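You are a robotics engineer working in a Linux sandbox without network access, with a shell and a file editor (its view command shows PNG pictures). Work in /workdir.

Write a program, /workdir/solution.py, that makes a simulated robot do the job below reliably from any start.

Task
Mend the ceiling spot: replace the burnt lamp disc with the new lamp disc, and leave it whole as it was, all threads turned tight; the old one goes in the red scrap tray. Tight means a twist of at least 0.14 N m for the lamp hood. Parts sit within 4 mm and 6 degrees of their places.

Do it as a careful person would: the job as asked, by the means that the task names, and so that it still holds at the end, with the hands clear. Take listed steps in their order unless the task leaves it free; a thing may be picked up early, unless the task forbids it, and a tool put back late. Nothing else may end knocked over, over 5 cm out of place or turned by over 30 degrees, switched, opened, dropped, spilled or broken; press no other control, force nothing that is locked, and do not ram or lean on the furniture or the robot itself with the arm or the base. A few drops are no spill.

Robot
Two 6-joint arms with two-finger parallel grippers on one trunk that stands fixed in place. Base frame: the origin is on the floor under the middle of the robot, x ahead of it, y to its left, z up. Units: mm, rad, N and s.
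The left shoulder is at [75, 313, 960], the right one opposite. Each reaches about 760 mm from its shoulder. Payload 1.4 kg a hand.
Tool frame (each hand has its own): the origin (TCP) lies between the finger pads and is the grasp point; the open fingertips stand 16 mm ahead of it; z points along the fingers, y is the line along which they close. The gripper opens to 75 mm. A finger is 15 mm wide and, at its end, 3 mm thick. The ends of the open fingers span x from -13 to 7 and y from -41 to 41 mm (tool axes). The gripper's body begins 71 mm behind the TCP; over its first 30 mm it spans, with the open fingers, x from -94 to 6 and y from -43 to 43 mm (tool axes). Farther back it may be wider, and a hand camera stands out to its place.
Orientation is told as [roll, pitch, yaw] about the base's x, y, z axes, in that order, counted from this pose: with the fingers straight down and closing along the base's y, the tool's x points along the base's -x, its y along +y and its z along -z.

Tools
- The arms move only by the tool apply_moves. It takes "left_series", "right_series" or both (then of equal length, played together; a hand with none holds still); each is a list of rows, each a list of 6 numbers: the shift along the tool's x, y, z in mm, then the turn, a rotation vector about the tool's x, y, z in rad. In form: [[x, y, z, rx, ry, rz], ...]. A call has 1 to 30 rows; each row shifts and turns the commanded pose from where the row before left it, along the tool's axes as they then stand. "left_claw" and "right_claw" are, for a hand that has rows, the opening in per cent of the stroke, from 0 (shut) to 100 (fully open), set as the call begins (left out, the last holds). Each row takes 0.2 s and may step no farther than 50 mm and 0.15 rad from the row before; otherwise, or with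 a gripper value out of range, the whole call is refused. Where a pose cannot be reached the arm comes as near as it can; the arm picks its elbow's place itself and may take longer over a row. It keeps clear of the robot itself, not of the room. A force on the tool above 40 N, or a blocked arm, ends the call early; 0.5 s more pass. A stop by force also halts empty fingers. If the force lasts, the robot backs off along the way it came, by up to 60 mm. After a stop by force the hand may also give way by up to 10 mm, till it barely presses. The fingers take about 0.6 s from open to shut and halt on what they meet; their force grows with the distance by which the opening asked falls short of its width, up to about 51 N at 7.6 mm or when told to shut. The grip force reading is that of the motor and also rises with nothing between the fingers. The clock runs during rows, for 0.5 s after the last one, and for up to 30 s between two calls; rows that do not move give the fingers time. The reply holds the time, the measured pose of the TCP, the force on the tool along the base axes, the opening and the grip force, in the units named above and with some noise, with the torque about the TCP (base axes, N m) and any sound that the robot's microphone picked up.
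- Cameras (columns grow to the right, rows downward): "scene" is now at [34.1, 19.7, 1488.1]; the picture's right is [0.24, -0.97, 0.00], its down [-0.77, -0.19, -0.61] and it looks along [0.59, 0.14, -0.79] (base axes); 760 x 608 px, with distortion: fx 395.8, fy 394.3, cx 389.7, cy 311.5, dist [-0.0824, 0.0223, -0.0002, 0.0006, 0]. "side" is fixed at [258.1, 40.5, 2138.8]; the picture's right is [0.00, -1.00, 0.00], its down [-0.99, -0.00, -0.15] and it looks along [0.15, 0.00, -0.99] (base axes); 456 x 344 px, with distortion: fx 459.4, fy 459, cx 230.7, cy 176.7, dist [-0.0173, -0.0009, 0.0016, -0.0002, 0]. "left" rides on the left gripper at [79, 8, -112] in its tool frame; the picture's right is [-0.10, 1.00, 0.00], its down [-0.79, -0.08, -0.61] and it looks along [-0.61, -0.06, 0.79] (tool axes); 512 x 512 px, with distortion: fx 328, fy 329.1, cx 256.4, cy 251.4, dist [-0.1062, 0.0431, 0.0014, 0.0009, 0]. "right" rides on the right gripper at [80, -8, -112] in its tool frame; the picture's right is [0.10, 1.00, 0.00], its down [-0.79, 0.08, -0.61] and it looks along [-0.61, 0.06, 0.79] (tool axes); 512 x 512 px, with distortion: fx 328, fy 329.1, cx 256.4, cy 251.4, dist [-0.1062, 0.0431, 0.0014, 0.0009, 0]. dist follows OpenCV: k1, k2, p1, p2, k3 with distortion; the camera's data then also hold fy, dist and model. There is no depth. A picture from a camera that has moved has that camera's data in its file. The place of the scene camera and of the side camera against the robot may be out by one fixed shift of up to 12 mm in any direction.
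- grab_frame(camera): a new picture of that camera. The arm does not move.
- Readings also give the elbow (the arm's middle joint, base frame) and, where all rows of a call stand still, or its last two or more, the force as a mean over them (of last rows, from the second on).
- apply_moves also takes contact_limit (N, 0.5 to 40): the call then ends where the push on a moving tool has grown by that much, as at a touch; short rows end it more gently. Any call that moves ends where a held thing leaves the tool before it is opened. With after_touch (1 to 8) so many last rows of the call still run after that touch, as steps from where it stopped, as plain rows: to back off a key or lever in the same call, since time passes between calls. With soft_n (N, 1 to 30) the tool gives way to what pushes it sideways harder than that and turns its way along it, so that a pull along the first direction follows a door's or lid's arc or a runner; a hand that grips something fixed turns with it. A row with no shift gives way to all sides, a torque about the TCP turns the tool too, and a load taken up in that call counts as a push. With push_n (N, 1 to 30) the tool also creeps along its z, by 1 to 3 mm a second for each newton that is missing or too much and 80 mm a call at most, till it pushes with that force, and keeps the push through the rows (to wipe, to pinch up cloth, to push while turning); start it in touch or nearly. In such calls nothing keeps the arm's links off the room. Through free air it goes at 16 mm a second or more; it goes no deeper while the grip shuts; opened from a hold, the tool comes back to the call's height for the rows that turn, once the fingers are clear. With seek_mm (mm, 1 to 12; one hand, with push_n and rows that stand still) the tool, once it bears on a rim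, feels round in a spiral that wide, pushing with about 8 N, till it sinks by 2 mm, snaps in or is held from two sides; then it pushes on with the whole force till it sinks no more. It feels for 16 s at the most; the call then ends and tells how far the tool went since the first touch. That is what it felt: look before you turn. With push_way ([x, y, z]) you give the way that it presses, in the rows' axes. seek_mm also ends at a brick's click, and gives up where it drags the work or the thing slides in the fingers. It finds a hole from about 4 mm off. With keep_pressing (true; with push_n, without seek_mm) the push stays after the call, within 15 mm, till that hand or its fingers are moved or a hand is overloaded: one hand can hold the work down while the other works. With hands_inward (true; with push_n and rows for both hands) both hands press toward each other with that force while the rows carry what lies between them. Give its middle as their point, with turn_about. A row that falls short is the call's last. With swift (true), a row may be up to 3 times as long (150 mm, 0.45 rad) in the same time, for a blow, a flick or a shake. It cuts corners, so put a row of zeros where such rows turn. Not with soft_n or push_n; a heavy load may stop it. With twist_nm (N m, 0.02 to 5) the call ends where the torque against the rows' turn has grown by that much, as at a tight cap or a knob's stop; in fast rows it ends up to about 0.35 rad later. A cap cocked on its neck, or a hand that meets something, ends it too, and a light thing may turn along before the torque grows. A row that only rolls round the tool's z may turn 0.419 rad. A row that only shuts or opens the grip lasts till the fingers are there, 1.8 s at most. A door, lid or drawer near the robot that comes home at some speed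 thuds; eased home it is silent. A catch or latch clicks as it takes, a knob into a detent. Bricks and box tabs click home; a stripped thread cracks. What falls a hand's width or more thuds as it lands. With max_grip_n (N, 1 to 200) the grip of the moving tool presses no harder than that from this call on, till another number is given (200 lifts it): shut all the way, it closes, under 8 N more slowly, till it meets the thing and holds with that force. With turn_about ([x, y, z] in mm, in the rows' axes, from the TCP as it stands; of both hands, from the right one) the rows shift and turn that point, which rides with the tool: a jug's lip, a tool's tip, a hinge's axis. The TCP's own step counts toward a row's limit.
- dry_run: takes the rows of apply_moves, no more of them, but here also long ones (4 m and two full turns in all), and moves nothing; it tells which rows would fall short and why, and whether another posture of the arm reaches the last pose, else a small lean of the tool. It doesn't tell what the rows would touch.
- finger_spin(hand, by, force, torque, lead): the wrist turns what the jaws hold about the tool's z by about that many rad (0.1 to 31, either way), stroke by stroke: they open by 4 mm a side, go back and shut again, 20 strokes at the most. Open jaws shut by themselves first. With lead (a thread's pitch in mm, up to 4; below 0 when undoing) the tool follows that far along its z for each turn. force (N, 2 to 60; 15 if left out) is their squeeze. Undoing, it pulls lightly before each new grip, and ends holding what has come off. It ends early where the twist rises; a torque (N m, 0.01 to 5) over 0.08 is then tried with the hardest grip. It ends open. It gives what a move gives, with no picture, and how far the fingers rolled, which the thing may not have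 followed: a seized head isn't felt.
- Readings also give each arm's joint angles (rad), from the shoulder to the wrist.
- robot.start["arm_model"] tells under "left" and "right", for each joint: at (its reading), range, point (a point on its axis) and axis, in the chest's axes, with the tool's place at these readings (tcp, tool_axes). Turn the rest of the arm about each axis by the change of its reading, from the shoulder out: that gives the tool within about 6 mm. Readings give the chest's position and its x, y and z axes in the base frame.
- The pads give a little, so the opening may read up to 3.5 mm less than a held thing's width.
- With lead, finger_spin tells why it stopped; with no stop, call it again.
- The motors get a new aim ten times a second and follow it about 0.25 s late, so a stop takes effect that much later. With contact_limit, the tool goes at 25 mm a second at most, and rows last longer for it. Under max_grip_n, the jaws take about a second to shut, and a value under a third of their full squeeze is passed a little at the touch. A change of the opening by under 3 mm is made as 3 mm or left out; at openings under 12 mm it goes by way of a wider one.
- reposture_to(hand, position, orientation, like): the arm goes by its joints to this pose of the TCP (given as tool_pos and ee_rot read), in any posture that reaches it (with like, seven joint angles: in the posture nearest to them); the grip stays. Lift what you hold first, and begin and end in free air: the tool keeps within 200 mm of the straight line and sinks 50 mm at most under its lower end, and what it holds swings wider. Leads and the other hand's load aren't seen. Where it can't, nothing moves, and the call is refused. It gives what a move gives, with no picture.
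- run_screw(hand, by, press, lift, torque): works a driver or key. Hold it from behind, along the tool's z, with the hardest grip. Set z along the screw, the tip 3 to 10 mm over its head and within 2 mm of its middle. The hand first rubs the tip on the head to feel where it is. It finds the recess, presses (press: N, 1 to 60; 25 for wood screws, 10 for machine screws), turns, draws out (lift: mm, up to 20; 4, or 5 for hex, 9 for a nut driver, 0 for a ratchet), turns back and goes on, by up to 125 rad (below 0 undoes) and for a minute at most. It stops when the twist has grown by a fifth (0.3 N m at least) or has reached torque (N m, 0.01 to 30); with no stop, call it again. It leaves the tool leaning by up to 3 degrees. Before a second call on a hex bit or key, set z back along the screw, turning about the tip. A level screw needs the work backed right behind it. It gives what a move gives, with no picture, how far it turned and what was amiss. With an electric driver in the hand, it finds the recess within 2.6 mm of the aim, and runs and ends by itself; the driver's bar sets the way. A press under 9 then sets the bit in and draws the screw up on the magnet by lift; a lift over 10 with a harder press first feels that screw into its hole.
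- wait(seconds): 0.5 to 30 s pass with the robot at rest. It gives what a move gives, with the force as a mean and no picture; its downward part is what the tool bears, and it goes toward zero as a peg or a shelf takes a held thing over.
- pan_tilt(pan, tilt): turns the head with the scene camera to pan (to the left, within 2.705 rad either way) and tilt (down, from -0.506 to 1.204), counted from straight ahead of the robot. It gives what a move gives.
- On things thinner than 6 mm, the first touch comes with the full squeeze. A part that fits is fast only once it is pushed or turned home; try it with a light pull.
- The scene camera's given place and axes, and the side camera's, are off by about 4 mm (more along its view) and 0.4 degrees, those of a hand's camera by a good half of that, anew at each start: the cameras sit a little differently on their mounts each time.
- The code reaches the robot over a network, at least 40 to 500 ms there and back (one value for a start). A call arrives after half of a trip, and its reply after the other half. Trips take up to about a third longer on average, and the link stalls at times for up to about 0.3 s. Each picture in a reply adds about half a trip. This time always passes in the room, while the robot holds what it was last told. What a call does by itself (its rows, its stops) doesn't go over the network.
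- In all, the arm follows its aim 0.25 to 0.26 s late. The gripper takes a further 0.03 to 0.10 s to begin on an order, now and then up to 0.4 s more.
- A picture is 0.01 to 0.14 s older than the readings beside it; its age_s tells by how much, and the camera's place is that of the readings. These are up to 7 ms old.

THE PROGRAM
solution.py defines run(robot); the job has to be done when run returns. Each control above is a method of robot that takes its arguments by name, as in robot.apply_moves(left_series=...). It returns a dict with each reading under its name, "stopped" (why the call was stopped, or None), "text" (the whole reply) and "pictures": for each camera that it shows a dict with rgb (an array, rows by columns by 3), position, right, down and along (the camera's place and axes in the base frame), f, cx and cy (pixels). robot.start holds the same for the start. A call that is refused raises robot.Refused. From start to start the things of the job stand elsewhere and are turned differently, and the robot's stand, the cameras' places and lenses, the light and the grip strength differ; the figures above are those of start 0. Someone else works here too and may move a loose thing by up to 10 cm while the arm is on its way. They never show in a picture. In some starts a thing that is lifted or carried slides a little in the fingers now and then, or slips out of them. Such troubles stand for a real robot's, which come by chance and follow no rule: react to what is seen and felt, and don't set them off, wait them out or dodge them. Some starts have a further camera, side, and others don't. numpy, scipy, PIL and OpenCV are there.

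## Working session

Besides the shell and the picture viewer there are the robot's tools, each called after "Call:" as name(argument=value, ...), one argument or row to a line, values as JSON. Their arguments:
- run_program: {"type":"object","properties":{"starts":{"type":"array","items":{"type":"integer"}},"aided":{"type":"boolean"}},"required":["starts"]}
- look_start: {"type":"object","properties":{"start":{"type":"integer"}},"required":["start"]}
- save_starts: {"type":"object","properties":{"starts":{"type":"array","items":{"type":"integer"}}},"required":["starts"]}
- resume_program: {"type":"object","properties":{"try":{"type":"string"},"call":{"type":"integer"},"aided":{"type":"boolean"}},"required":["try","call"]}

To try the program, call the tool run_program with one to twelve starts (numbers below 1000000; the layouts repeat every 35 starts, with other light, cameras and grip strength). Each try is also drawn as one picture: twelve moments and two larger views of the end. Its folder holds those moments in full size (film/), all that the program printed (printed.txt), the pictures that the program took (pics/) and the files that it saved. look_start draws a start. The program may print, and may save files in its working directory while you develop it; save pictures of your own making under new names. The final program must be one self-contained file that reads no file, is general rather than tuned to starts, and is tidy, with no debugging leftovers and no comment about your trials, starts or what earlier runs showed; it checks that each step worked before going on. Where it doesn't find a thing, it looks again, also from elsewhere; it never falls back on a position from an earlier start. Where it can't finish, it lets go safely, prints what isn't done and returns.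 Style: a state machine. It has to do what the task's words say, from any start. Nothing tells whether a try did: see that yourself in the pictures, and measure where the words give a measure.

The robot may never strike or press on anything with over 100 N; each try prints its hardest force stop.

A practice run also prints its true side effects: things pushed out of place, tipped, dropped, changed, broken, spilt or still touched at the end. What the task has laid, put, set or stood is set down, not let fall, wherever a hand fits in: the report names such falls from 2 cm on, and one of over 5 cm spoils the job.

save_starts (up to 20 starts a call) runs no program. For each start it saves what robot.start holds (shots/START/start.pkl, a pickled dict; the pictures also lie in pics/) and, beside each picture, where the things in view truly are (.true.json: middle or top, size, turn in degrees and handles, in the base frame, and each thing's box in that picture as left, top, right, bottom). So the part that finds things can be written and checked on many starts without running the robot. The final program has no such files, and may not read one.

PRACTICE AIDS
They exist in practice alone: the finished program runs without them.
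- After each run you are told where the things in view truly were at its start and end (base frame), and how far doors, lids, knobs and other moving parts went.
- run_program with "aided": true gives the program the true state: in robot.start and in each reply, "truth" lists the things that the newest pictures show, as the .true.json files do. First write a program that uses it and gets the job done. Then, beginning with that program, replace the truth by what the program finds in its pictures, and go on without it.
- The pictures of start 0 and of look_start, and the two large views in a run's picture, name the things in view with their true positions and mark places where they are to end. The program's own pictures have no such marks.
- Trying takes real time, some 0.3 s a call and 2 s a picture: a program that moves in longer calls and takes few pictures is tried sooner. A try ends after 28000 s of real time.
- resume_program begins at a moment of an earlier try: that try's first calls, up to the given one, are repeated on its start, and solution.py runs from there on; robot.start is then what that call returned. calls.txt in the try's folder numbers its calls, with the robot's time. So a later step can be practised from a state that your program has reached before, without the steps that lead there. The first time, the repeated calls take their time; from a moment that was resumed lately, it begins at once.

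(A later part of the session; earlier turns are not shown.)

Call:
run_program(
  starts=[2,4,5,8,11,30,9,10],
  aided=true,
)

```text
start 2: the program ran to its end; ended at 676 s after 340 calls; force stops 0; side effects: none; picture: runs/032_start2/film.png
truly, at the start (base frame, mm): spot lamp base middle [437.0, -9.0, 769.0], turned -53.0 degrees; new lamp disc middle [433.0, 181.0, 749.0], turned -98.0 degrees; frosted lens middle [437.0, -9.0, 830.0], turned -53.0 degrees; louvre middle [437.0, -9.0, 841.0], turned -53.0 degrees; lamp hood middle [437.0, -9.0, 817.0], turned -53.0 degrees; red scrap tray top [583.0, 75.0, 744.0], turned 90.0 degrees; spout middle [170.0, 379.0, 754.0], turned -5.0 degrees; scrap tray middle [583.0, 75.0, 751.0], turned 90.0 degrees
truly, at the end (base frame, mm): spot lamp base middle [435.0, -11.0, 769.0], turned -59.0 degrees; new lamp disc middle [435.0, -11.0, 801.0], turned -128.0 degrees; reflector middle [436.0, -11.0, 816.0], turned -62.0 degrees; frosted lens middle [436.0, -11.0, 830.0], turned -62.0 degrees; louvre middle [436.0, -11.0, 841.0], turned -63.0 degrees; lamp hood middle [435.0, -11.0, 817.0], turned 48.0 degrees; burnt lamp disc middle [582.0, 72.0, 753.0], turned -23.0 degrees; red scrap tray top [583.0, 75.0, 744.0], turned 90.0 degrees; riser pipe middle [180.0, 470.0, 770.0], turned -45.0 degrees; spout middle [170.0, 379.0, 754.0], turned -5.0 degrees; press top middle [233.0, 530.0, 750.0], turned -45.0 degrees; pump body middle [58.0, 550.0, 769.0], turned -45.0 degrees; leaflet middle [254.0, 749.0, 873.0], turned -45.0 degrees
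#340 Done: the new disc is in, the hood is tight and the burnt disc lies in the tray.
#340 end clock 675 pics 111 cpu 25

start 4: the program ran to its end; ended at 709 s after 336 calls; force stops 0; side effects: none; picture: runs/032_start4/film.png
truly, at the start (base frame, mm): spot lamp base middle [450.0, 38.0, 769.0], turned -68.0 degrees; new lamp disc middle [379.0, 173.0, 749.0], turned 132.0 degrees; frosted lens middle [450.0, 38.0, 830.0], turned -68.0 degrees; louvre middle [450.0, 38.0, 841.0], turned -68.0 degrees; lamp hood middle [450.0, 38.0, 817.0], turned -68.0 degrees; red scrap tray top [615.0, -78.0, 744.0], turned -45.0 degrees; spout middle [170.0, 450.0, 754.0], turned -5.0 degrees; leaflet middle [616.0, 371.0, 873.0], turned -34.0 degrees; scrap tray middle [615.0, -78.0, 751.0], turned -45.0 degrees
truly, at the end (base frame, mm): spot lamp base middle [455.0, 37.0, 769.0], turned -70.0 degrees; new lamp disc middle [456.0, 37.0, 801.0], turned 116.0 degrees; frosted lens middle [455.0, 37.0, 830.0], turned -71.0 degrees; louvre middle [455.0, 37.0, 841.0], turned -71.0 degrees; lamp hood middle [455.0, 37.0, 817.0], turned 42.0 degrees; burnt lamp disc middle [616.0, -80.0, 753.0], turned -74.0 degrees; red scrap tray top [615.0, -78.0, 744.0], turned -45.0 degrees; spout middle [170.0, 450.0, 754.0], turned -5.0 degrees; riser pipe middle [180.0, 541.0, 770.0], turned -45.0 degrees; press top middle [233.0, 601.0, 750.0], turned -45.0 degrees; leaflet middle [616.0, 371.0, 873.0], turned -34.0 degrees
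#336 Done: the new disc is in, the hood is tight and the burnt disc lies in the tray.
#336 end clock 708 pics 109 cpu 24

start 5: the program ran to its end; ended at 876 s after 335 calls; force stops 0; side effects: none; picture: runs/032_start5/film.png
truly, at the start (base frame, mm): spot lamp base middle [408.0, 230.0, 769.0], turned -86.0 degrees; new lamp disc middle [196.0, 158.0, 749.0], turned -41.0 degrees; frosted lens middle [408.0, 230.0, 830.0], turned -86.0 degrees; louvre middle [408.0, 230.0, 841.0], turned -86.0 degrees; lamp hood middle [408.0, 230.0, 817.0], turned -86.0 degrees; red scrap tray top [509.0, -42.0, 744.0], turned -45.0 degrees; leaflet middle [490.0, 399.0, 873.0], turned -44.0 degrees; scrap tray middle [509.0, -42.0, 751.0], turned -45.0 degrees; press top middle [127.0, 636.0, 750.0], turned -45.0 degrees; vent cap middle [-21.0, 530.0, 748.0], turned -45.0 degrees
truly, at the end (base frame, mm): spot lamp base middle [400.0, 274.0, 769.0], turned -115.0 degrees; new lamp disc middle [196.0, 158.0, 749.0], turned -41.0 degrees; frosted lens middle [393.0, 288.0, 834.0], turned -120.0 degrees; louvre middle [392.0, 291.0, 843.0], turned -121.0 degrees; lamp hood middle [396.0, 284.0, 824.0], turned -4.0 degrees; red scrap tray top [509.0, -42.0, 744.0], turned -45.0 degrees; leaflet middle [490.0, 399.0, 873.0], turned -44.0 degrees; press top middle [127.0, 636.0, 750.0], turned -45.0 degrees; scrap tray middle [509.0, -42.0, 751.0], turned -45.0 degrees
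#103 Trouble in take_off: the left arm was stopped: stopped in row 7 (left hand): the held thing left the tool; the commanded pose
#115 Trouble in take_off: the hood is not seen on the base
#127 Trouble in take_off: the hood is not seen on the base
... 4 more
#331 Trouble in search: not found: lens, louvre
#335 Not done: the burnt disc is not in the tray; the new disc is not in place; the reflector is not in place; the lens is not in 
#335 end clock 876 pics 124 cpu 220

start 8: the program ran to its end; ended at 549 s after 308 calls; force stops 0; side effects: none; picture: runs/032_start8/film.png
truly, at the start (base frame, mm): spot lamp base middle [431.0, 320.0, 769.0], turned -25.0 degrees; new lamp disc middle [343.0, 143.0, 749.0], turned -46.0 degrees; louvre middle [431.0, 320.0, 841.0], turned -25.0 degrees; lamp hood middle [431.0, 320.0, 817.0], turned -25.0 degrees; red scrap tray top [489.0, 155.0, 744.0], turned -80.0 degrees; leaflet middle [589.0, 423.0, 873.0], turned -47.0 degrees; spout middle [99.0, 521.0, 754.0], turned -5.0 degrees; scrap tray middle [489.0, 155.0, 751.0], turned -80.0 degrees; vent cap middle [14.0, 566.0, 748.0], turned -45.0 degrees
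truly, at the end (base frame, mm): spot lamp base middle [432.0, 321.0, 769.0], turned -26.0 degrees; new lamp disc middle [432.0, 321.0, 801.0], turned -20.0 degrees; louvre middle [433.0, 321.0, 841.0], turned -29.0 degrees; lamp hood middle [432.0, 321.0, 817.0], turned 83.0 degrees; burnt lamp disc middle [489.0, 152.0, 753.0], turned -32.0 degrees; red scrap tray top [490.0, 150.0, 744.0], turned -80.0 degrees; spout middle [99.0, 521.0, 754.0], turned -5.0 degrees; vent cap middle [14.0, 566.0, 748.0], turned -45.0 degrees; press top middle [163.0, 672.0, 750.0], turned -45.0 degrees; leaflet middle [589.0, 423.0, 873.0], turned -47.0 degrees; scrap tray middle [490.0, 150.0, 751.0], turned -80.0 degrees
#308 Done: the new disc is in, the hood is tight and the burnt disc lies in the tray.
#308 end clock 548 pics 96 cpu 20

start 11: the program ran to its end; ended at 785 s after 361 calls; force stops 0; side effects: none; picture: runs/032_start11/film.png
truly, at the start (base frame, mm): spot lamp base middle [316.0, 99.0, 769.0], turned -51.0 degrees; new lamp disc middle [209.0, 197.0, 749.0], turned 81.0 degrees; frosted lens middle [316.0, 99.0, 830.0], turned -51.0 degrees; louvre middle [316.0, 99.0, 841.0], turned -51.0 degrees; lamp hood middle [316.0, 99.0, 817.0], turned -51.0 degrees; red scrap tray top [509.0, -113.0, 744.0], turned -45.0 degrees; leaflet middle [479.0, 312.0, 873.0], turned -33.0 degrees; scrap tray middle [509.0, -113.0, 751.0], turned -45.0 degrees
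truly, at the end (base frame, mm): spot lamp base middle [316.0, 98.0, 769.0], turned -50.0 degrees; new lamp disc middle [209.0, 197.0, 749.0], turned 81.0 degrees; reflector middle [319.0, 223.0, 752.0], turned -28.0 degrees; frosted lens middle [319.0, 223.0, 766.0], turned -28.0 degrees; louvre middle [319.0, 223.0, 777.0], turned -28.0 degrees; lamp hood middle [365.0, -26.0, 776.0], turned 53.0 degrees; burnt lamp disc middle [510.0, -113.0, 753.0], turned -70.0 degrees; red scrap tray top [509.0, -113.0, 744.0], turned -45.0 degrees; leaflet middle [479.0, 312.0, 873.0], turned -33.0 degrees; scrap tray middle [509.0, -113.0, 751.0], turned -45.0 degrees
#144 Trouble in take_off: the right hand's camera has lost sight of its target
#173 Trouble in take_off: the right hand's camera has lost sight of its target
#227 Trouble in put_on: the new disc is not where it was
... 4 more
#357 Trouble in search: the left arm was stopped: out of reach
#361 Not done: the new disc is not in place; the reflector is not in place; the lens is not in place; the louvre is not in place; 
#361 end clock 785 pics 128 cpu 53

start 30: the program ran to its end; ended at 1397 s after 664 calls; force stops 0; side effects: none; picture: runs/032_start30/film.png
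truly, at the start (base frame, mm): spot lamp base middle [517.0, -108.0, 769.0], turned -81.0 degrees; new lamp disc middle [291.0, 271.0, 749.0], turned -130.0 degrees; frosted lens middle [517.0, -108.0, 830.0], turned -81.0 degrees; louvre middle [517.0, -108.0, 841.0], turned -81.0 degrees; lamp hood middle [517.0, -108.0, 817.0], turned -81.0 degrees; red scrap tray top [376.0, 67.0, 744.0], turned 56.0 degrees; scrap tray middle [376.0, 67.0, 751.0], turned 56.0 degrees; leaflet middle [594.0, 238.0, 873.0], turned -35.0 degrees
truly, at the end (base frame, mm): spot lamp base middle [514.0, -109.0, 769.0], turned -77.0 degrees; new lamp disc middle [491.0, -55.0, 764.0], turned -160.0 degrees; reflector middle [482.0, -25.0, 763.0], turned -158.0 degrees; frosted lens middle [477.0, -10.0, 764.0], turned -158.0 degrees; louvre middle [516.0, 81.0, 748.0], turned -91.0 degrees; lamp hood middle [278.0, 330.0, 776.0], turned -173.0 degrees; burnt lamp disc middle [380.0, 68.0, 753.0], turned -85.0 degrees; red scrap tray top [375.0, 67.0, 744.0], turned 57.0 degrees; press top middle [162.0, 530.0, 750.0], turned -45.0 degrees; pump body middle [-13.0, 550.0, 769.0], turned -45.0 degrees; leaflet middle [183.0, 749.0, 873.0], turned -45.0 degrees; leaflet middle [594.0, 238.0, 873.0], turned -35.0 degrees; scrap tray middle [375.0, 67.0, 751.0], turned 57.0 degrees
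#224 Trouble in put_on: the hood is not in the fingers as it should be
#295 Trouble in search: not found: reflector, louvre
#354 Trouble in search: not found: reflector, louvre
... 4 more
#660 Trouble in search: not found: reflector, louvre
#664 Not done: the new disc is not in place; the reflector is not in place; the lens is not in place; the louvre is not in place; 
#664 end clock 1397 pics 237 cpu 147

start 9: the program ran to its end; ended at 665 s after 305 calls; force stops 0; side effects: none; picture: runs/032_start9/film.png
truly, at the start (base frame, mm): spot lamp base middle [369.0, 193.0, 769.0], turned -8.0 degrees; new lamp disc middle [254.0, 295.0, 749.0], turned 51.0 degrees; frosted lens middle [369.0, 193.0, 830.0], turned -8.0 degrees; louvre middle [369.0, 193.0, 841.0], turned -8.0 degrees; lamp hood middle [369.0, 193.0, 817.0], turned -8.0 degrees; red scrap tray top [509.0, 28.0, 744.0], turned -45.0 degrees; scrap tray middle [509.0, 28.0, 751.0], turned -45.0 degrees; leaflet middle [585.0, 479.0, 873.0], turned -50.0 degrees; spout middle [64.0, 556.0, 754.0], turned -5.0 degrees; riser pipe middle [74.0, 647.0, 770.0], turned -45.0 degrees
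truly, at the end (base frame, mm): spot lamp base middle [373.0, 193.0, 769.0], turned -15.0 degrees; new lamp disc middle [373.0, 193.0, 801.0], turned 81.0 degrees; frosted lens middle [374.0, 193.0, 830.0], turned -17.0 degrees; louvre middle [374.0, 193.0, 841.0], turned -16.0 degrees; lamp hood middle [373.0, 193.0, 817.0], turned 95.0 degrees; burnt lamp disc middle [512.0, 27.0, 753.0], turned 4.0 degrees; red scrap tray top [509.0, 28.0, 744.0], turned -45.0 degrees; riser pipe middle [74.0, 647.0, 770.0], turned -45.0 degrees; leaflet middle [585.0, 479.0, 873.0], turned -50.0 degrees; vent cap middle [-21.0, 601.0, 748.0], turned -45.0 degrees; press top middle [127.0, 707.0, 750.0], turned -45.0 degrees
#305 Done: the new disc is in, the hood is tight and the burnt disc lies in the tray.
#305 end clock 665 pics 94 cpu 21

start 10: the program ran to its end; ended at 365 s after 210 calls; force stops 0; side effects: none; picture: runs/032_start10/film.png
truly, at the start (base frame, mm): spot lamp base middle [528.0, 109.0, 769.0], turned 5.0 degrees; new lamp disc middle [261.0, 69.0, 749.0], turned -93.0 degrees; frosted lens middle [528.0, 109.0, 830.0], turned 5.0 degrees; louvre middle [528.0, 109.0, 841.0], turned 5.0 degrees; lamp hood middle [528.0, 109.0, 817.0], turned 5.0 degrees; red scrap tray top [509.0, -113.0, 744.0], turned -45.0 degrees; leaflet middle [540.0, 368.0, 873.0], turned -49.0 degrees; scrap tray middle [509.0, -113.0, 751.0], turned -45.0 degrees
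truly, at the end (base frame, mm): spot lamp base middle [525.0, 111.0, 769.0], turned 11.0 degrees; new lamp disc middle [261.0, 69.0, 749.0], turned -93.0 degrees; reflector middle [443.0, 206.0, 752.0], turned 19.0 degrees; frosted lens middle [443.0, 206.0, 766.0], turned 19.0 degrees; louvre middle [444.0, 207.0, 777.0], turned 20.0 degrees; lamp hood middle [406.0, 66.0, 776.0], turned 100.0 degrees; burnt lamp disc middle [559.0, 9.0, 749.0], turned 65.0 degrees; red scrap tray top [509.0, -113.0, 744.0], turned -45.0 degrees; press top middle [127.0, 566.0, 750.0], turned -45.0 degrees; leaflet middle [540.0, 368.0, 873.0], turned -49.0 degrees; scrap tray middle [509.0, -113.0, 751.0], turned -45.0 degrees; pump body middle [-48.0, 586.0, 769.0], turned -45.0 degrees; leaflet middle [148.0, 784.0, 873.0], turned -45.0 degrees
#163 Trouble in take_off: the fingers do not settle round the burnt disc
#186 Trouble in take_off: the left arm was stopped: out of reach
#188 Trouble in recover: the left arm was stopped: out of reach
... 5 more
#200 Trouble while letting go: the left arm was stopped: out of reach
#210 Not done: the burnt disc is not in the tray; the new disc is not in place; the reflector is not in place; the lens is not in 
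#210 end clock 364 pics 59 cpu 16
```

```bash
cd /workdir/dev; ls; wc -l p*.py devtools.py; ls ../runs | tail -20
```

```text
a1.py
a2.py
a3.py
a4.py
build.sh
devtools.py
e1.py
e10.py
e11.py
e12.py
e13.py
e14.py
e2.py
e3.py
e4.py
e5.py
e6.py
e7.py
e8.py
e9.py
ed.py
fits.pkl
lg.sh
lib0.py
mont.py
off.sh
old
p1_geom.py
p2_vision.py
p2b_hand.py
p2c_parts.py
p3_arm.py
p4_room.py
p5_plan.py
p6_job.py
t1.py
t2.py
t20.py
t21.py
t22.py
t23.py
t24.py
t25.py
t26.py
t27.py
t28.py
t29.py
t3.py
t30.py
t31.py
t32.py
t33.py
t4.py
t5.py
t6.py
t7.py
t8.py
vis0.py
vt.py
x_resume.py
x_single.py
  107 p1_geom.py
  291 p2_vision.py
   50 p2b_hand.py
   66 p2c_parts.py
  265 p3_arm.py
  123 p4_room.py
  196 p5_plan.py
  719 p6_job.py
  104 devtools.py
 1921 total
026_start0
027_start0
028_start0
028_start2
028_start3
028_start30
028_start4
028_start7
029_start0
029_start7
030_start7
031_start7
032_start10
032_start11
032_start2
032_start30
032_start4
032_start5
032_start8
032_start9
```

```bash
cd /workdir/dev; cat p6_job.py
```

```text
# ---------------------------------------------------------------- the job

PARK_YAW = {"left": 0.45, "right": 0.0}
HEAD_POSES = ((0.15, 1.0), (0.7, 0.9), (-0.45, 0.9))
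TOUR = ((0, 0.3), (0, 0.05), (-0.9, 0.1), (-0.8, 0.5), (-0.4, 0.7), (0, 0.55), (0.4, 0.7), (0.8, 0.5), (0.9, 0.1))
NUDGES = ((0, 0), (0, 0), (-1.2, 0), (1.2, 0), (0, 0), (0, -1.2), (0, 1.2), (-2.2, 0), (0, 0), (2.2, 0))
GOOD_FIT = 0.45
LIGHT_PRESS, FIRM_PRESS = 10.0, 25.0
TIGHT_TWIST, LEAST_TWIST = 0.25, 0.17
MOST_TROUBLES = 16


class Job:
    """The state machine. Each state is a method that returns the next state.

    mounted: the pieces on the base, from below. crooked: the part on top of them, if it does not sit well.
    loose: the parts that stand on the table. leads: places to look at first for what is missing.
    """

    def __init__(self, robot):
        self.robot = robot
        self.arms = [Arm(robot, side) for side in SHOULDER]
        self.burnt, self.new = (Part(name, DISC, 18, 3, 52, 58) for name in ("burnt disc", "new disc"))
        self.optics = [Part("reflector", REFLECTOR, 24, 5, 64, 70), Part("lens", LENS, 17, 8.5, 82, 88),
                       Part("louvre", LOUVRE, 16, 8.5, 93, 99)]
        self.hood = Part("hood", HOOD, 73, 40, HOOD_TIGHT, 109, (97, 76, 57), width=58, weight=0.45)
        self.piles = [pile(self.optics[i:j]) for i, j in itertools.combinations(range(4), 2)]
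        self.singles = [self.hood, self.new, self.burnt]
        self.mounted, self.wanted = ([disc, *self.optics, self.hood] for disc in (self.burnt, self.new))
        self.loose, self.leads, self.false_leads, self.mishaps = [], [], [], []
        self.thread, self.tight, self.scrapped, self.crooked, self.unsure = THREAD, False, False, None, False
        self.table, self.scene_shift, self.seen_close = TABLE_GUESS, np.zeros(3), False
        self.spot = self.tray = self.overview = self.head_pose = self.planner = None
        self.nudges = itertools.cycle(NUDGES)

    def run(self):
        state, troubles = self.survey, 0
        while state:
            try:
                state = state()
            except (Trouble, self.robot.Refused) as trouble:
                print("Trouble in %s: %s" % (state.__name__, trouble))
                troubles += 1
                state = self.recover if troubles < MOST_TROUBLES else self.give_up

    # ------------------------------------------------------------ states

    def survey(self):
        """Takes the arms out of the head's view and finds everything anew."""
        self.park()
        expected, self.loose, self.tray, self.overview = self.loose, [], None, None
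        for pose in HEAD_POSES:
            view = self.head_view(pose)
            if not self.overview and self.find_spot(view):
                self.overview, self.head_pose = view, pose
            if self.overview:
                view.wood = self.overview.table_tint(self.spot)
                view.blockers += self.standing()
                self.find_again(view, expected)
                self.find_anew(view, expected + self.singles, np.array([430, 60, self.table]), 430)
                if self.tray and not any(map(self.lacks, expected + self.singles)):
                    break
        self.leads += [part.body.foot for part in expected if part not in self.loose]
        if not self.overview:
            raise Trouble("the spot is not in sight")
        self.map_room()
        return self.decide

    def decide(self):
        if not any(arm.calibrated for arm in self.arms):
            return self.learn_arm
        if self.unsure:
            return self.inspect
        if self.anything_missing():
            return self.search
        self.leads = []
        if self.hood in self.loose and not self.hood.body.stands():
            return self.stand_up
        if self.crooked or self.mounted != self.wanted[:len(self.mounted)]:
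            return self.unscrew if self.thread > 0 else self.take_off
        if not self.scrapped:
            return self.scrap
        if self.mounted != self.wanted:
            return self.put_on
        return self.finish if self.tight else self.tighten

    def learn_arm(self):
        arm = self.planner.sweep(self.hood, self.site_of(self.hood)).arm
        self.calibrate(arm, self.spot, 12, 4)
        self.table = arm.cal.x[20]
        self.place_spot(arm.cal.x[18:], close=True)
        return self.survey

    def inspect(self):
        """Finds out what is on the base and how it sits."""
        view = self.look_at(self.spot.point(60), (200, 240, 290))
        if not view:
            raise Trouble("no hand can look at the spot")
        base = self.see_base(view, None, 22)
        order = [self.new if self.scrapped else self.burnt, *self.optics, self.hood]
        best = (view.refine(Body(self.stack([]), base.foot), base, (2, 2, 0.006)).evidence, [], None, 0)
        for part in [order[0], *self.piles, self.hood]:
            under = order[:order.index(part.pieces[0])]
            evidence, rise, seated = self.measure(view, under, part)
            if rise > -5 and evidence > best[0]:
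                best = (evidence, under + part.pieces, None if seated else part, rise)
        _, self.mounted, self.crooked, rise = best
        if self.hood not in self.mounted or abs(rise) > 1.5:
            self.set_thread(self.thread_at(self.hood.seat + rise) if self.hood in self.mounted else 0)
            self.tight = False
        self.loose = [part for part in self.loose if not set(part.pieces) & set(self.mounted)]
        self.place_spot(self.spot.foot, close=True)
        self.unsure = False
        return self.survey

    def search(self):
        """Looks with the hands' cameras for what the head has not found."""
        last, visited = self.leads[-1] if self.leads else self.spot.foot, []
        things = [place for place in self.planner.room.small_things() if span(place, last) < 300]
        around = grid(np.array([400, 60, self.table]), 150, 300, 150).reshape(-1, 3)
        for place in (p for places in (things, self.leads, around) for p in sorted(places, key=lambda p: span(p, last))):
            if self.planner.room.near_table(place) and all(span(place, other) > 50 for other in visited):
                visited.append(place)
                view = self.look_at(at_height(place, self.table), (260, 300, 350))
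                if view:
                    view.blockers += [PLATE] + self.standing()
                    self.find_anew(view, self.piles + self.singles, at_height(place, self.table), 170)
                    self.find_lying_hood(view, at_height(place, self.table), 110)
                    self.map_room()
            if not self.anything_missing():
                self.park()
                return self.decide
        if self.hood in self.loose and self.hood.body.stands() and any(map(self.lacks, self.optics)):
            self.leads.append(self.hood.body.foot)
            self.carry(self.hood, None)
        raise Trouble("not found: " + ", ".join([piece.name for piece in self.missing()] or ["the tray"]))

    def stand_up(self):
        """Puts a toppled hood back on its foot, which is the end with the grooves."""
        hood, view = self.hood, self.look_at(self.hood.body.middle(), (200, 240, 290))
        body = view and view.find(Body(HOOD_TUBE, hood.body.foot, hood.body.axis), 22, hood.body.spread(22))
        if not body or body.quality < GOOD_FIT:
            self.lose(hood)
        ends = [Body(HOOD_GROOVES, body.foot, body.axis), Body(HOOD_GROOVES, body.point(hood.height), -body.axis)]
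        self.place_part(hood, max(ends, key=view.edginess))
        plan = self.planner.righting(hood)
        self.park(but=plan.arm)
        self.pick(plan.arm, hood, plan.yaw_from, plan.lean_from)
        plan.arm.rise(35)
        R = attitude(plan.yaw_to, plan.lean_to)
        held = plan.arm.hold.body(np.zeros(3), R)
        self.travel(plan.arm, (at_height(plan.goal.foot - held.middle(), self.table + 28 - held.lowest()), R))
        self.stand(plan.arm)
        return self.survey

    def unscrew(self):
        sweep = self.reach_hood()
        self.tight, stiff = False, True
        while self.thread > -0.7:
            yaw = self.grip_hood(sweep, sweep.low)
            if stiff:
                self.turn_hood(sweep, min(0.55, sweep.high - yaw), self.firm_press(sweep.arm))
                stiff = False
            self.turn_hood(sweep, sweep.high - facing(sweep.arm.pose()[1]), LIGHT_PRESS)
            self.release_hood(sweep)
        self.set_thread(0)
        self.withdraw(sweep)
        return self.survey

    def take_off(self):
        tops = [part for part in self.piles + self.singles if part.pieces == self.mounted[-len(part.pieces):]]
        part = self.crooked or max(tops, key=lambda top: len(top.pieces))
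        self.carry(part, self.tray_site() if part is self.burnt else None)
        return self.survey

    def scrap(self):
        self.carry(self.burnt, self.tray_site())
        return self.survey

    def put_on(self):
        part = next(part for part in self.loose if part.pieces[0] is self.wanted[len(self.mounted)])
        self.carry(part, self.base_site(part))
        return self.survey

    def tighten(self):
        """Runs the hood down under a light press, and pulls it tight in short turns under a firm one."""
        sweep = self.reach_hood()
        arm, idle, firm, pulled = sweep.arm, [], [], False
        while not pulled and self.thread < THREAD + 2.5 * np.pi:
            room = self.grip_hood(sweep, sweep.high) - sweep.low
            free_run = min(THREAD - 1.3 - self.thread, room)
            if free_run > 0.2 and not firm:
                idle.append(self.turn_hood(sweep, -free_run, LIGHT_PRESS))
                room -= free_run
                if idle[-1] > self.running_twist(idle[:-1]) + 0.13:
                    firm.append(idle.pop())
            press = self.firm_press(arm) if room > 0.1 else 0
            while room > 0.1 and not pulled:
                firm.append(self.turn_hood(sweep, -0.11, press))
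                room -= 0.11
                pulled = self.feels_tight(np.array(firm) - self.running_twist(idle))
            self.release_hood(sweep)
        self.withdraw(sweep)
        self.set_thread(THREAD)
        _, rise, seated = self.measure(arm.look(), self.mounted[:-1], self.hood)
        self.tight = pulled and seated and rise < 2
        if not self.tight:
            raise Trouble("the hood has not screwed down tight")
        return self.survey

    def finish(self):
        print("Done: the new disc is in, the hood is tight and the burnt disc lies in the tray.")
        return None

    def recover(self):
        """Takes the hands up from whatever they were at, and notes a part that has been lost."""
        for arm in self.arms:
            if arm.pose()[0][2] > self.table + 230 and not arm.hold:
                continue
            self.unsure = True
            self.mishaps.append((arm, *arm.pose()))
            arm.follow([arm.pose()] * 3, touching=True)
            if arm.hold:
                self.leads += list(np.linspace(arm.hold.origin, arm.held().foot, 4))
                if abs(arm.gap - arm.hold.part.width) > 5:
                    arm.hold = None
                elif arm.hold.part.pieces[0] in self.mounted:
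                    self.touch_down(arm, at_height(arm.held().foot, self.table + arm.hold.part.seat))
                    arm.hold = None
            if not arm.hold:
                arm.claw(OPEN)
            self.lift_clear(arm)
        return self.put_aside

    def put_aside(self):
        """Sets down, by touch, whatever is still in the fingers."""
        for arm in self.arms:
            if arm.hold:
                part, place = arm.hold.part, self.bare_place(arm)
                if not place:
                    self.park()
                    place = self.bare_place(arm)
                if not place:
                    raise Trouble("there is no free place for the %s" % part.name)
                self.travel(arm, arm.hold.pose(place[0].foot + 40 * UP, place[1]))
                self.stand(arm)
                if part in self.piles:
                    self.loose.remove(part)
                    self.leads.append(part.body.foot)
        return self.survey

    def give_up(self):
        for step in (self.recover, self.put_aside, self.stand_holds, self.park):
            try:
                if self.planner:
                    step()
            except (Trouble, self.robot.Refused) as trouble:
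                print("Trouble while letting go: %s" % trouble)
        open_steps = [] if self.scrapped else ["the burnt disc is not in the tray"]
        open_steps += ["the %s is not in place" % piece.name for piece in self.wanted if piece not in self.mounted]
        open_steps += ["the %s sits crooked" % self.crooked.name] if self.crooked else []
        open_steps += [] if self.tight else ["the hood is not tightened"]
        print("Not done: " + "; ".join(open_steps or ["the last look at the table"]))
        return None

    # ------------------------------------------------------------ what is where

    def missing(self):
        parts = self.loose + [arm.hold.part for arm in self.arms if arm.hold] + [self.burnt] * self.scrapped
        known = self.mounted + [piece for part in parts for piece in part.pieces]
        return [piece for piece in self.singles + self.optics if piece not in known]

    def lacks(self, part):
        return set(part.pieces) <= set(self.missing())

    def anything_missing(self):
        return bool(self.missing()) or not (self.tray or self.scrapped)

    def standing(self):
        return [self.spot] + [part.body for part in self.loose]

    def bodies(self):
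        return self.standing() + ([self.tray.body] if self.tray else [])

    def stack(self, pieces):
        """The shape of the base with these pieces on it; None stands for pieces that are not known."""
        if pieces is None:
            return FLANGE + Shape(solids=[(29, 38, 118)])
        if self.hood in pieces:
            return FLANGE + HOOD.raised(self.hood.seat)
        return FLANGE + NECK + (piled(pieces, 0) if pieces else PIN)

    def under(self, part):
        return self.mounted[:self.mounted.index(part.pieces[0])]

    def set_thread(self, angle):
        self.thread = angle
        self.hood.seat = float(np.interp(angle, (0, THREAD), (HOOD_LOOSE, HOOD_TIGHT)))

    @staticmethod
    def thread_at(height):
        return float(np.interp(height, (HOOD_TIGHT, HOOD_LOOSE), (THREAD, 0)))

    def place_spot(self, foot, close=False):
        self.spot = Body(self.stack(self.mounted), at_height(foot, self.table))
        self.seen_close = close
        if self.planner:
            self.planner.bodies = self.bodies()

    def place_part(self, part, body):
        part.body = Body(part.shape, body.foot, body.axis).at_rest(self.table)
        self.loose = [other for other in self.loose if other is not part] + [part]
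        if self.planner:
< truncated lines 314-413 >
...pose = self.planner.vantage(arm, target.point(target.shape.top() / 2), turn, lean)
            if pose:
                self.travel(arm, pose)
                view = arm.look()
                view.blockers += self.planner.others(target) + [PLATE]
                body = view.find(Body(target.shape, arm.cal.x[18:]), 20 if tints else 45, (20, 20, 0.08))
                if body.quality > 0.5 and arm.cal.observe(arm.joints(), view.eye, body):
                    tints.append(view.table_tint(body))
        if len(tints) < 3:
            raise Trouble("the %s hand's camera has lost sight of its target" % arm.side)
        arm.calibrated, arm.wood = True, np.nanmedian(tints, 0)

    def enlist(self, arm, target):
        """Calibrates an arm that has not worked yet, so that it agrees with the other on where a body stands."""
        if not arm.calibrated:
            self.calibrate(arm, target, 8, 3)
            arm.shift = target.foot - arm.cal.x[18:]

    def look_at(self, point, distances):
        """A picture of a point by whichever hand gets there, or None."""
        for arm in sorted(self.arms, key=lambda a: span(point, SHOULDER[a.side]) - 200 * a.calibrated):
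            for lean, turn in itertools.product((0.2, 0.45, -0.1, 0.7), (0, 0.7, -0.7)):
                if self.planner.vantage(arm, point, turn, lean, distances):
                    self.park(but=arm)
                    self.enlist(arm, self.spot)
                    pose = self.planner.vantage(arm, point, turn, lean, distances)
                    if pose:
                        self.travel(arm, pose)
                        return arm.look()
        return None

    def see_base(self, view, pieces, reach):
        body = view.find(Body(self.stack(pieces), self.spot.foot), reach, (reach, 3, 0.006))
        if body.quality < GOOD_FIT:
            raise Trouble("the spot is not where it was")
        self.place_spot(body.foot, close=True)
        return body

    def see_top(self, view, part):
        """A part on the base on its own, however it sits."""
        return view.find(Body(part.shape, self.spot.point(part.seat + 1)), 10, (5, 5, 0.08))

    def measure(self, view, under, part):
        """For a part on top of others on the base: the evidence, how high over its seat it is, whether it sits well."""
        top = self.see_top(view, part)
        view.blockers.append(top)
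        base = view.find(Body(self.stack(under), self.spot.foot), 6, (6, 3, 0.006))
        view.blockers.pop()
        sight = top.point(part.height / 2) - view.eye
        aside = unit(np.cross(UP, sight))
        offset, upward = top.point(part.height / 2) - base.point(part.seat + part.height / 2), np.cross(sight, aside)
        rise, tilt = (offset @ upward) / upward[2], np.linalg.norm(np.cross(top.axis, base.axis))
        seated = min(top.quality, base.quality) > GOOD_FIT and max(abs(rise), abs(offset @ aside)) < 3 and tilt < 0.08
        return top.evidence + base.evidence, rise, bool(seated)

    def see_part(self, arm, part, reach):
        """Where a standing or mounted part is, by the hand's camera."""
        view = arm.look()
        if part is self.crooked:
            self.see_base(view, None, reach)
            body = self.see_top(view, part)
            if body.quality < GOOD_FIT:
                raise Trouble("the %s is not seen on the base" % part.name)
        elif part in self.loose:
            body = view.find(part.body, reach, part.body.spread(reach))
            if body.quality < GOOD_FIT:
                self.lose(part)
            self.place_part(part, body)
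        else:
            base = self.see_base(view, self.mounted, reach)
            body = Body(part.shape, base.point(part.seat), base.axis)
        return body

    def see_hold(self, arm):
        """Checks how the part sits in the fingers; gives the picture, with the part as a blocker."""
        view, part = arm.look(), arm.hold.part
        before = arm.held()
        body = view.find(before, 10, (5, 5, 0.06))
        if abs(arm.gap - part.width) > 3.5 or body.quality < GOOD_FIT:
            raise Trouble("the %s is not in the fingers as it should be" % part.name)
        still = view.refine(before, before, (0.2, 0.3, 0.003), (2, 1.5, 1.5))
        if still.quality > body.quality - 0.06:
            body = still
        arm.hold.settle(body, *arm.pose())
        view.blockers.append(body)
        return view

    # ------------------------------------------------------------ moving and carrying

    def travel(self, arm, pose):
        arm.move(*self.planner.path(arm, *pose))

    def park(self, but=None):
        for arm in self.arms:
            yaw = PARK_YAW[arm.side]
            R = attitude(yaw, arm.hold.lean() if arm.hold else 0.1)
            places = [SHOULDER[arm.side] + out * heading(yaw) + up * UP for out in (210, 270, 330) for up in (45, 0)]
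            p = next((p for p in places if arm.margin(p, R) > 0), places[0])
            if arm is not but and np.linalg.norm(arm.pose()[0] - p) > 25:
                waypoints = self.planner.path(arm, p, R) if self.planner else [(p, R)]
                arm.move(*waypoints, step=28 if arm.hold else 42, turn=0.13)

    def lift_clear(self, arm):
        """Rises straight up, as far as the arm reaches, till hand and load are over the spot's top."""
        p, R = arm.pose()
        lowest = min(p[2] - 18, arm.held().foot[2] if arm.hold else np.inf)
        heights = [h for h in np.arange(10, self.table + 135 - lowest, 10) if arm.margin(p + h * UP, R) > -0.03]
        if heights:
            arm.rise(heights[-1], step=8)

    def approach(self, arm, part, yaw, lean):
        """Brings the open fingers down round a part."""
        body = part.body if part in self.loose else Body(part.shape, self.spot.point(part.seat))
        self.enlist(arm, body if part in self.loose and body.stands() else self.spot)
        if arm.gap < OPEN - 3:
            arm.claw(OPEN)
        self.travel(arm, grip_pose(at_height(part.grasp(body), body.highest() + HOVER + 2), yaw, lean))
        body = self.see_part(arm, part, 22)
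        goal = part.grasp(body)
        arm.move(*[grip_pose(at_height(goal, z), yaw, lean) for z in (body.highest() + 7, goal[2] + 9)], step=9)
        for _ in range(8):
            goal = part.grasp(self.see_part(arm, part, 8))
            miss = arm.place(pad_tip(lean)) - goal
            if abs(miss[2] - 0.5) < (5 if part is self.hood else 1.7) and np.hypot(*miss[:2]) < 2.5:
                return
            if miss[2] < 2.2:
                arm.rise(10)
            arm.glide(pad_tip(lean), goal + 0.7 * UP)
        raise Trouble("the fingers do not settle round the %s" % part.name)

    def carry(self, part, goal):
        plan = self.planner.carry(part, self.site_of(part), goal)
        self.pick(plan.arm, part, plan.yaw_from, plan.lean_from)
        deliver = {"table": self.set_down, "tray": self.lay_in_tray, "base": self.mount}[plan.goal.kind]
        deliver(plan.arm, plan.goal, attitude(plan.yaw_to, plan.lean_to))

    def pick(self, arm, part, yaw, lean):
        self.approach(arm, part, yaw, lean)
        arm.claw(0)
        if abs(arm.gap - part.width + 0.7) > 2.2:
            raise Trouble("the fingers have not closed on the %s" % part.name)
        arm.hold = Hold(part, self.see_part(arm, part, 5), *arm.pose())
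        p, R = arm.pose()
        if part in self.loose:
            self.loose.remove(part)
            self.planner.bodies = self.bodies()
            arm.move((p + 25 * UP, R), step=8)
            return
        arm.move((p + 10 * UP, R), step=4)
        base = self.see_hold(arm).find(Body(self.stack(self.under(part)), self.spot.point(4)), 8, (5, 8, 0.03))
        if base.foot[2] > self.table + 4:
            self.set_thread(np.pi if part is self.hood else 0)
            raise Trouble("the base comes up with the %s" % part.name)
        arm.move((p + (part.entry + 10 - part.seat) * UP, R), step=9)
        self.mounted, self.crooked = self.under(part), None
        self.set_thread(0)
        self.place_spot(self.spot.foot, self.seen_close)

    @staticmethod
    def touch_down(arm, foot):
        """Lowers the held part till it stands at foot, or on something higher."""
        for height in (*np.arange(arm.held().foot[2] - foot[2] - 9, 3, -9), -2.5, -6, -10):
            arm.glide(arm.hold.foot, foot + height * UP, touching=True, upright=height > 0)
            reached = arm.held().foot[2] - foot[2]
            if reached > height + (1.2 if height < 0 and reached < 5 else 8):
                break

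    @staticmethod
    def let_go(arm, opening, rise):
        arm.hold = None
        arm.claw(opening)
        arm.rise(rise)

    def stand(self, arm):
        """Stands the held part on the table under it."""
        part, body = arm.hold.part, arm.held()
        self.touch_down(arm, body.foot + (self.table - body.lowest()) * UP)
        self.place_part(part, arm.held())
        self.let_go(arm, OPEN, part.headroom())

    def stand_holds(self):
        for arm in self.arms:
            if arm.hold:
                self.stand(arm)

    def set_down(self, arm, site, R):
        self.travel(arm, arm.hold.pose(site.foot + 28 * UP, R))
        self.see_hold(arm)
        arm.move(arm.hold.pose(site.foot + 9 * UP, R), step=8)
        self.stand(arm)

    def lay_in_tray(self, arm, site, R):
        self.travel(arm, arm.hold.pose(site.foot + site.rise * UP, R))
        tray = Tray(self.see_hold(arm), self.tray.body.foot, 30)
        if tray.body.quality < 0.3 or span(tray.body.foot, site.foot) > 18:
            raise Trouble("the tray is not where it was")
        foot = (site.foot + tray.body.point(TRAY_FLOOR)) / 2
        arm.move(arm.hold.pose(foot + 9 * UP, R), step=9)
        self.touch_down(arm, foot)
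        self.leads.append(foot)
        self.let_go(arm, self.burnt.width + 9, site.rise)
        self.scrapped = tray.holds_disc(arm.look())

    def mount(self, arm, site, R):
        """Puts the held part on the base; where it lands high, lifts it and tries a little aside."""
        part = arm.hold.part
        self.travel(arm, arm.hold.pose(self.spot.point(part.entry + HOVER), R))
        self.see_base(self.see_hold(arm), self.mounted, 22)
        for nudge in itertools.islice(self.nudges, 4):
            if self.slip_on(arm, R, nudge):
                break
            arm.rise(self.table + part.entry + 14 - arm.held().foot[2], step=7)
        else:
            raise Trouble("the %s does not go on" % part.name)
        self.mounted, self.nudges = self.mounted + part.pieces, itertools.cycle(NUDGES)
        self.place_spot(self.spot.foot, close=True)
        self.let_go(arm, OPEN, part.headroom())
        if not self.measure(arm.look(), self.under(part), part)[2]:
            raise Trouble("the %s does not seem to sit well" % part.name)

    def slip_on(self, arm, R, nudge):
        """Lowers the held part by sight, on a slant, so that no joint turns back. Tells whether it got home."""
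        part, bearing = arm.hold.part, arm.bearing(self.spot.foot)
        across = heading(bearing + np.pi / 2)
        aside = nudge[0] * heading(bearing) + nudge[1] * across
        arm.move(arm.hold.pose(self.spot.point(part.entry + HOVER) + 7 * across, R), step=7)
        base = self.see_base(self.see_hold(arm), self.mounted, 8)
        for height, slant in ((13, 3.5), (6, 0.5), (2.5, 0)):
            goal = base.point(part.entry + height) + aside + slant * across
            if slant or span(arm.held().foot, goal) > 1.1:
                arm.glide(arm.hold.foot, goal, touching=not slant, upright=True)
                base = self.see_base(self.see_hold(arm), self.mounted, 6)
        for height in (*part.stops, part.seat - 1.5):
            for deeper in (0, 2):
                arm.glide(arm.hold.foot, base.point(height - deeper) + aside, touching=True, upright=height > part.seat)
                base = self.see_base(self.see_hold(arm), self.mounted, 6)
                if arm.held().foot[2] - base.foot[2] < height + (7 if height > part.seat else 4.3):
                    break
            else:
                return False
            aside = np.zeros(3)
        return True

    # ------------------------------------------------------------ the hood's thread

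    def reach_hood(self):
        sweep = self.planner.sweep(self.hood, self.site_of(self.hood))
        self.approach(sweep.arm, self.hood, sweep.yaw, sweep.lean)
        return sweep

    def swing_to(self, sweep, yaw):
        """Takes the open hand round the hood's axis till it faces yaw."""
        start, point = facing(sweep.arm.pose()[1]), self.spot.point(self.hood.seat + self.hood.grip)
        yaws = np.linspace(start, yaw, int(abs(yaw - start) / 0.12) + 2)
        sweep.arm.follow(eased([grip_pose(point, a, sweep.lean) for a in yaws]))

    def grip_hood(self, sweep, yaw):
        """Shuts the fingers on the hood with the hand facing yaw; gives the yaw reached."""
        arm, tip = sweep.arm, pad_tip(sweep.lean)
        self.swing_to(sweep, yaw)
        for _ in range(2):
            goal = self.see_part(arm, self.hood, 8).point(self.hood.grip)
            if span(arm.place(tip), goal) < 3:
                break
            arm.glide(tip, goal)
        arm.claw(0)
        if abs(arm.gap - self.hood.width) > 3.5:
            raise Trouble("the fingers have not closed on the hood")
        return facing(arm.pose()[1])

    @staticmethod
    def firm_press(arm):
        """Presses the held hood down so that the table holds the base; gives the force that the arm allows."""
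        arm.follow([arm.pose()] * 2, press=14)
        return min(FIRM_PRESS, 14 + 32 - np.linalg.norm(arm.force))

    def turn_hood(self, sweep, angle, press):
        """Turns the held hood anticlockwise by angle while pressing down; gives the twist at the end."""
        arm, (p, R) = sweep.arm, sweep.arm.pose()
        turns = [rot(UP * a) for a in np.r_[0, np.linspace(0, angle, int(abs(angle) / 0.12) + 2)]]
        try:
            arm.follow(eased([(self.spot.foot + turn @ (p - self.spot.foot), turn @ R) for turn in turns]), press=press)
        finally:
            self.set_thread(self.thread - (facing(arm.pose()[1]) - facing(R)) * (0.96 if angle > 0 else 1))
        return float(arm.torque[2])

    @staticmethod
    def running_twist(readings):
        return float(np.median([0.05] + readings))

    def feels_tight(self, twists):
        """The twist has risen well over what is asked, or has stayed over it while the base turns along."""
        risen = len(twists) > 1 and twists[-1] > TIGHT_TWIST and twists[-2] > 0.1
        return bool(risen or len(twists) > 5 and np.median(twists[-6:]) > LEAST_TWIST)

    @staticmethod
    def release_hood(sweep):
        sweep.arm.follow([sweep.arm.pose()] * 2, touching=True)
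        sweep.arm.claw(OPEN)

    def withdraw(self, sweep):
        self.swing_to(sweep, sweep.yaw)
        sweep.arm.rise(self.hood.headroom())


def run(robot):
    Job(robot).run()
```

```bash
cd /workdir/dev; sed -n 312,416p p6_job.py
```

```text
        self.loose = [other for other in self.loose if other is not part] + [part]
        if self.planner:
            self.planner.bodies = self.bodies()

    def lose(self, part):
        self.false_leads.append(part.body.foot)
        self.leads.append(part.body.foot)
        self.loose.remove(part)
        raise Trouble("the %s is not where it was" % part.name)

    def head_view(self, pose):
        self.robot.pan_tilt(pan=pose[0], tilt=pose[1])
        view = View(self.robot.grab_frame(camera="scene")["pictures"]["scene"])
        view.eye += self.scene_shift
        view.blockers.append(PLATE)
        return view

    def find_spot(self, view):
        """Finds the spot with the scene camera, and shifts that camera to agree with the hand's."""
        shapes = [self.stack(self.mounted)] + [self.stack(None)] * self.unsure
        for shape in shapes if self.spot else ():
            body = view.find(Body(shape, self.spot.foot), 22, (15, 3, 0.01))
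            if body.quality > 0.55:
                shift = self.seen_close * (self.spot.foot - body.foot)
                view.eye += shift
                self.scene_shift += shift
                self.place_spot(body.foot + shift)
                return True
        for shape in shapes:
            body = view.search(shape, np.array([430, 60, self.table]), 430, lambda v, b: is_white(v, b, 38, 7.6))
            if body and body.quality > 0.5:
                self.place_spot(body.foot)
                return True
        return False

    def find_again(self, view, parts):
        """Finds parts where they were; one whose place does not show is taken to be still there."""
        for part in filter(self.lacks, parts):
            body = part.body.at_rest(self.table)
            if shown_share(view, body) > 0.7:
                body = view.find(body, 10, body.spread(8))
                if body.quality < GOOD_FIT or not self.looks_like(part, view, body):
                    continue
            self.place_part(part, body)
            view.blockers.append(part.body)

    def find_anew(self, view, parts, centre, reach):
        """Finds the tray and missing parts within reach of centre; of rival fits the best supported one counts."""
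        if not self.tray:
            tray = Tray(view, centre, reach - 70)
            self.tray = tray if tray.body.quality > 0.6 else None
        if self.tray and self.lacks(self.burnt):
            self.scrapped = self.tray.holds_disc(view)
        fits = [(view.search(part.shape, centre, reach, lambda v, b: self.looks_like(part, v, b)), part)
                for part in dict.fromkeys(parts) if self.lacks(part)]
        for body, part in sorted((fit for fit in fits if fit[0]), key=lambda fit: -fit[0].evidence):
            if body.quality > GOOD_FIT and self.lacks(part) and self.looks_like(part, view, body):
                self.place_part(part, body)
                view.blockers.append(part.body)

    def find_lying_hood(self, view, centre, reach):
        if self.lacks(self.hood):
            body = view.search(HOOD_TUBE, centre, reach, lambda v, b: self.looks_like(self.hood, v, b),
                               [heading(yaw) for yaw in np.arange(12) * np.pi / 12])
            if body and body.quality > 0.55:
                self.place_part(self.hood, body)

    def looks_like(self, part, view, body):
        crowded = any(span(body.middle(), other.middle()) < body.shape.radius() + min(other.shape.radius(), 45) - 6
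                      for other in self.bodies())
        refuted = sum(span(body.foot, lead) < 15 for lead in self.false_leads) > 1
        if crowded or refuted or shown_share(view, body) < 0.55 or not on_table(view, body):
            return False
        return part is not self.new or is_white(view, body, 19, 12)

    def map_room(self):
        self.planner = Planner(Room(self.overview, self.table, self.bodies()), self.arms, self.bodies(), self.mishaps)

    def bare_place(self, arm):
        """A place for the held part that a new picture shows to be bare, or None."""
        view = self.head_view(self.head_pose)
        view.wood = self.overview.wood
        self.planner.room.bare = Room(view, self.table, self.bodies()).bare
        return self.planner.resting_place(arm)

    def base_site(self, part):
        return Site("base", self.spot.point(part.seat), max(part.headroom(), part.entry + HOVER - part.seat), self.spot)

    def tray_site(self):
        return Site("tray", self.tray.body.point(TRAY_FLOOR), 45, self.tray.body, self.tray.yaw)

    def site_of(self, part):
        return Site("table", part.body.foot, part.headroom(), part.body) if part in self.loose else self.base_site(part)

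    # ------------------------------------------------------------ looking closely

    def calibrate(self, arm, target, across, height):
        """Learns where the hand truly is by looking at a standing body from several sides."""
        arm.cal, tints = Calibration(arm.side), []
        arm.cal.set_target(target.foot, across, height)
        for turn, lean in TOUR:
            pose = self.planner.vantage(arm, target.point(target.shape.top() / 2), turn, lean)
            if pose:
                self.travel(arm, pose)
                view = arm.look()
```

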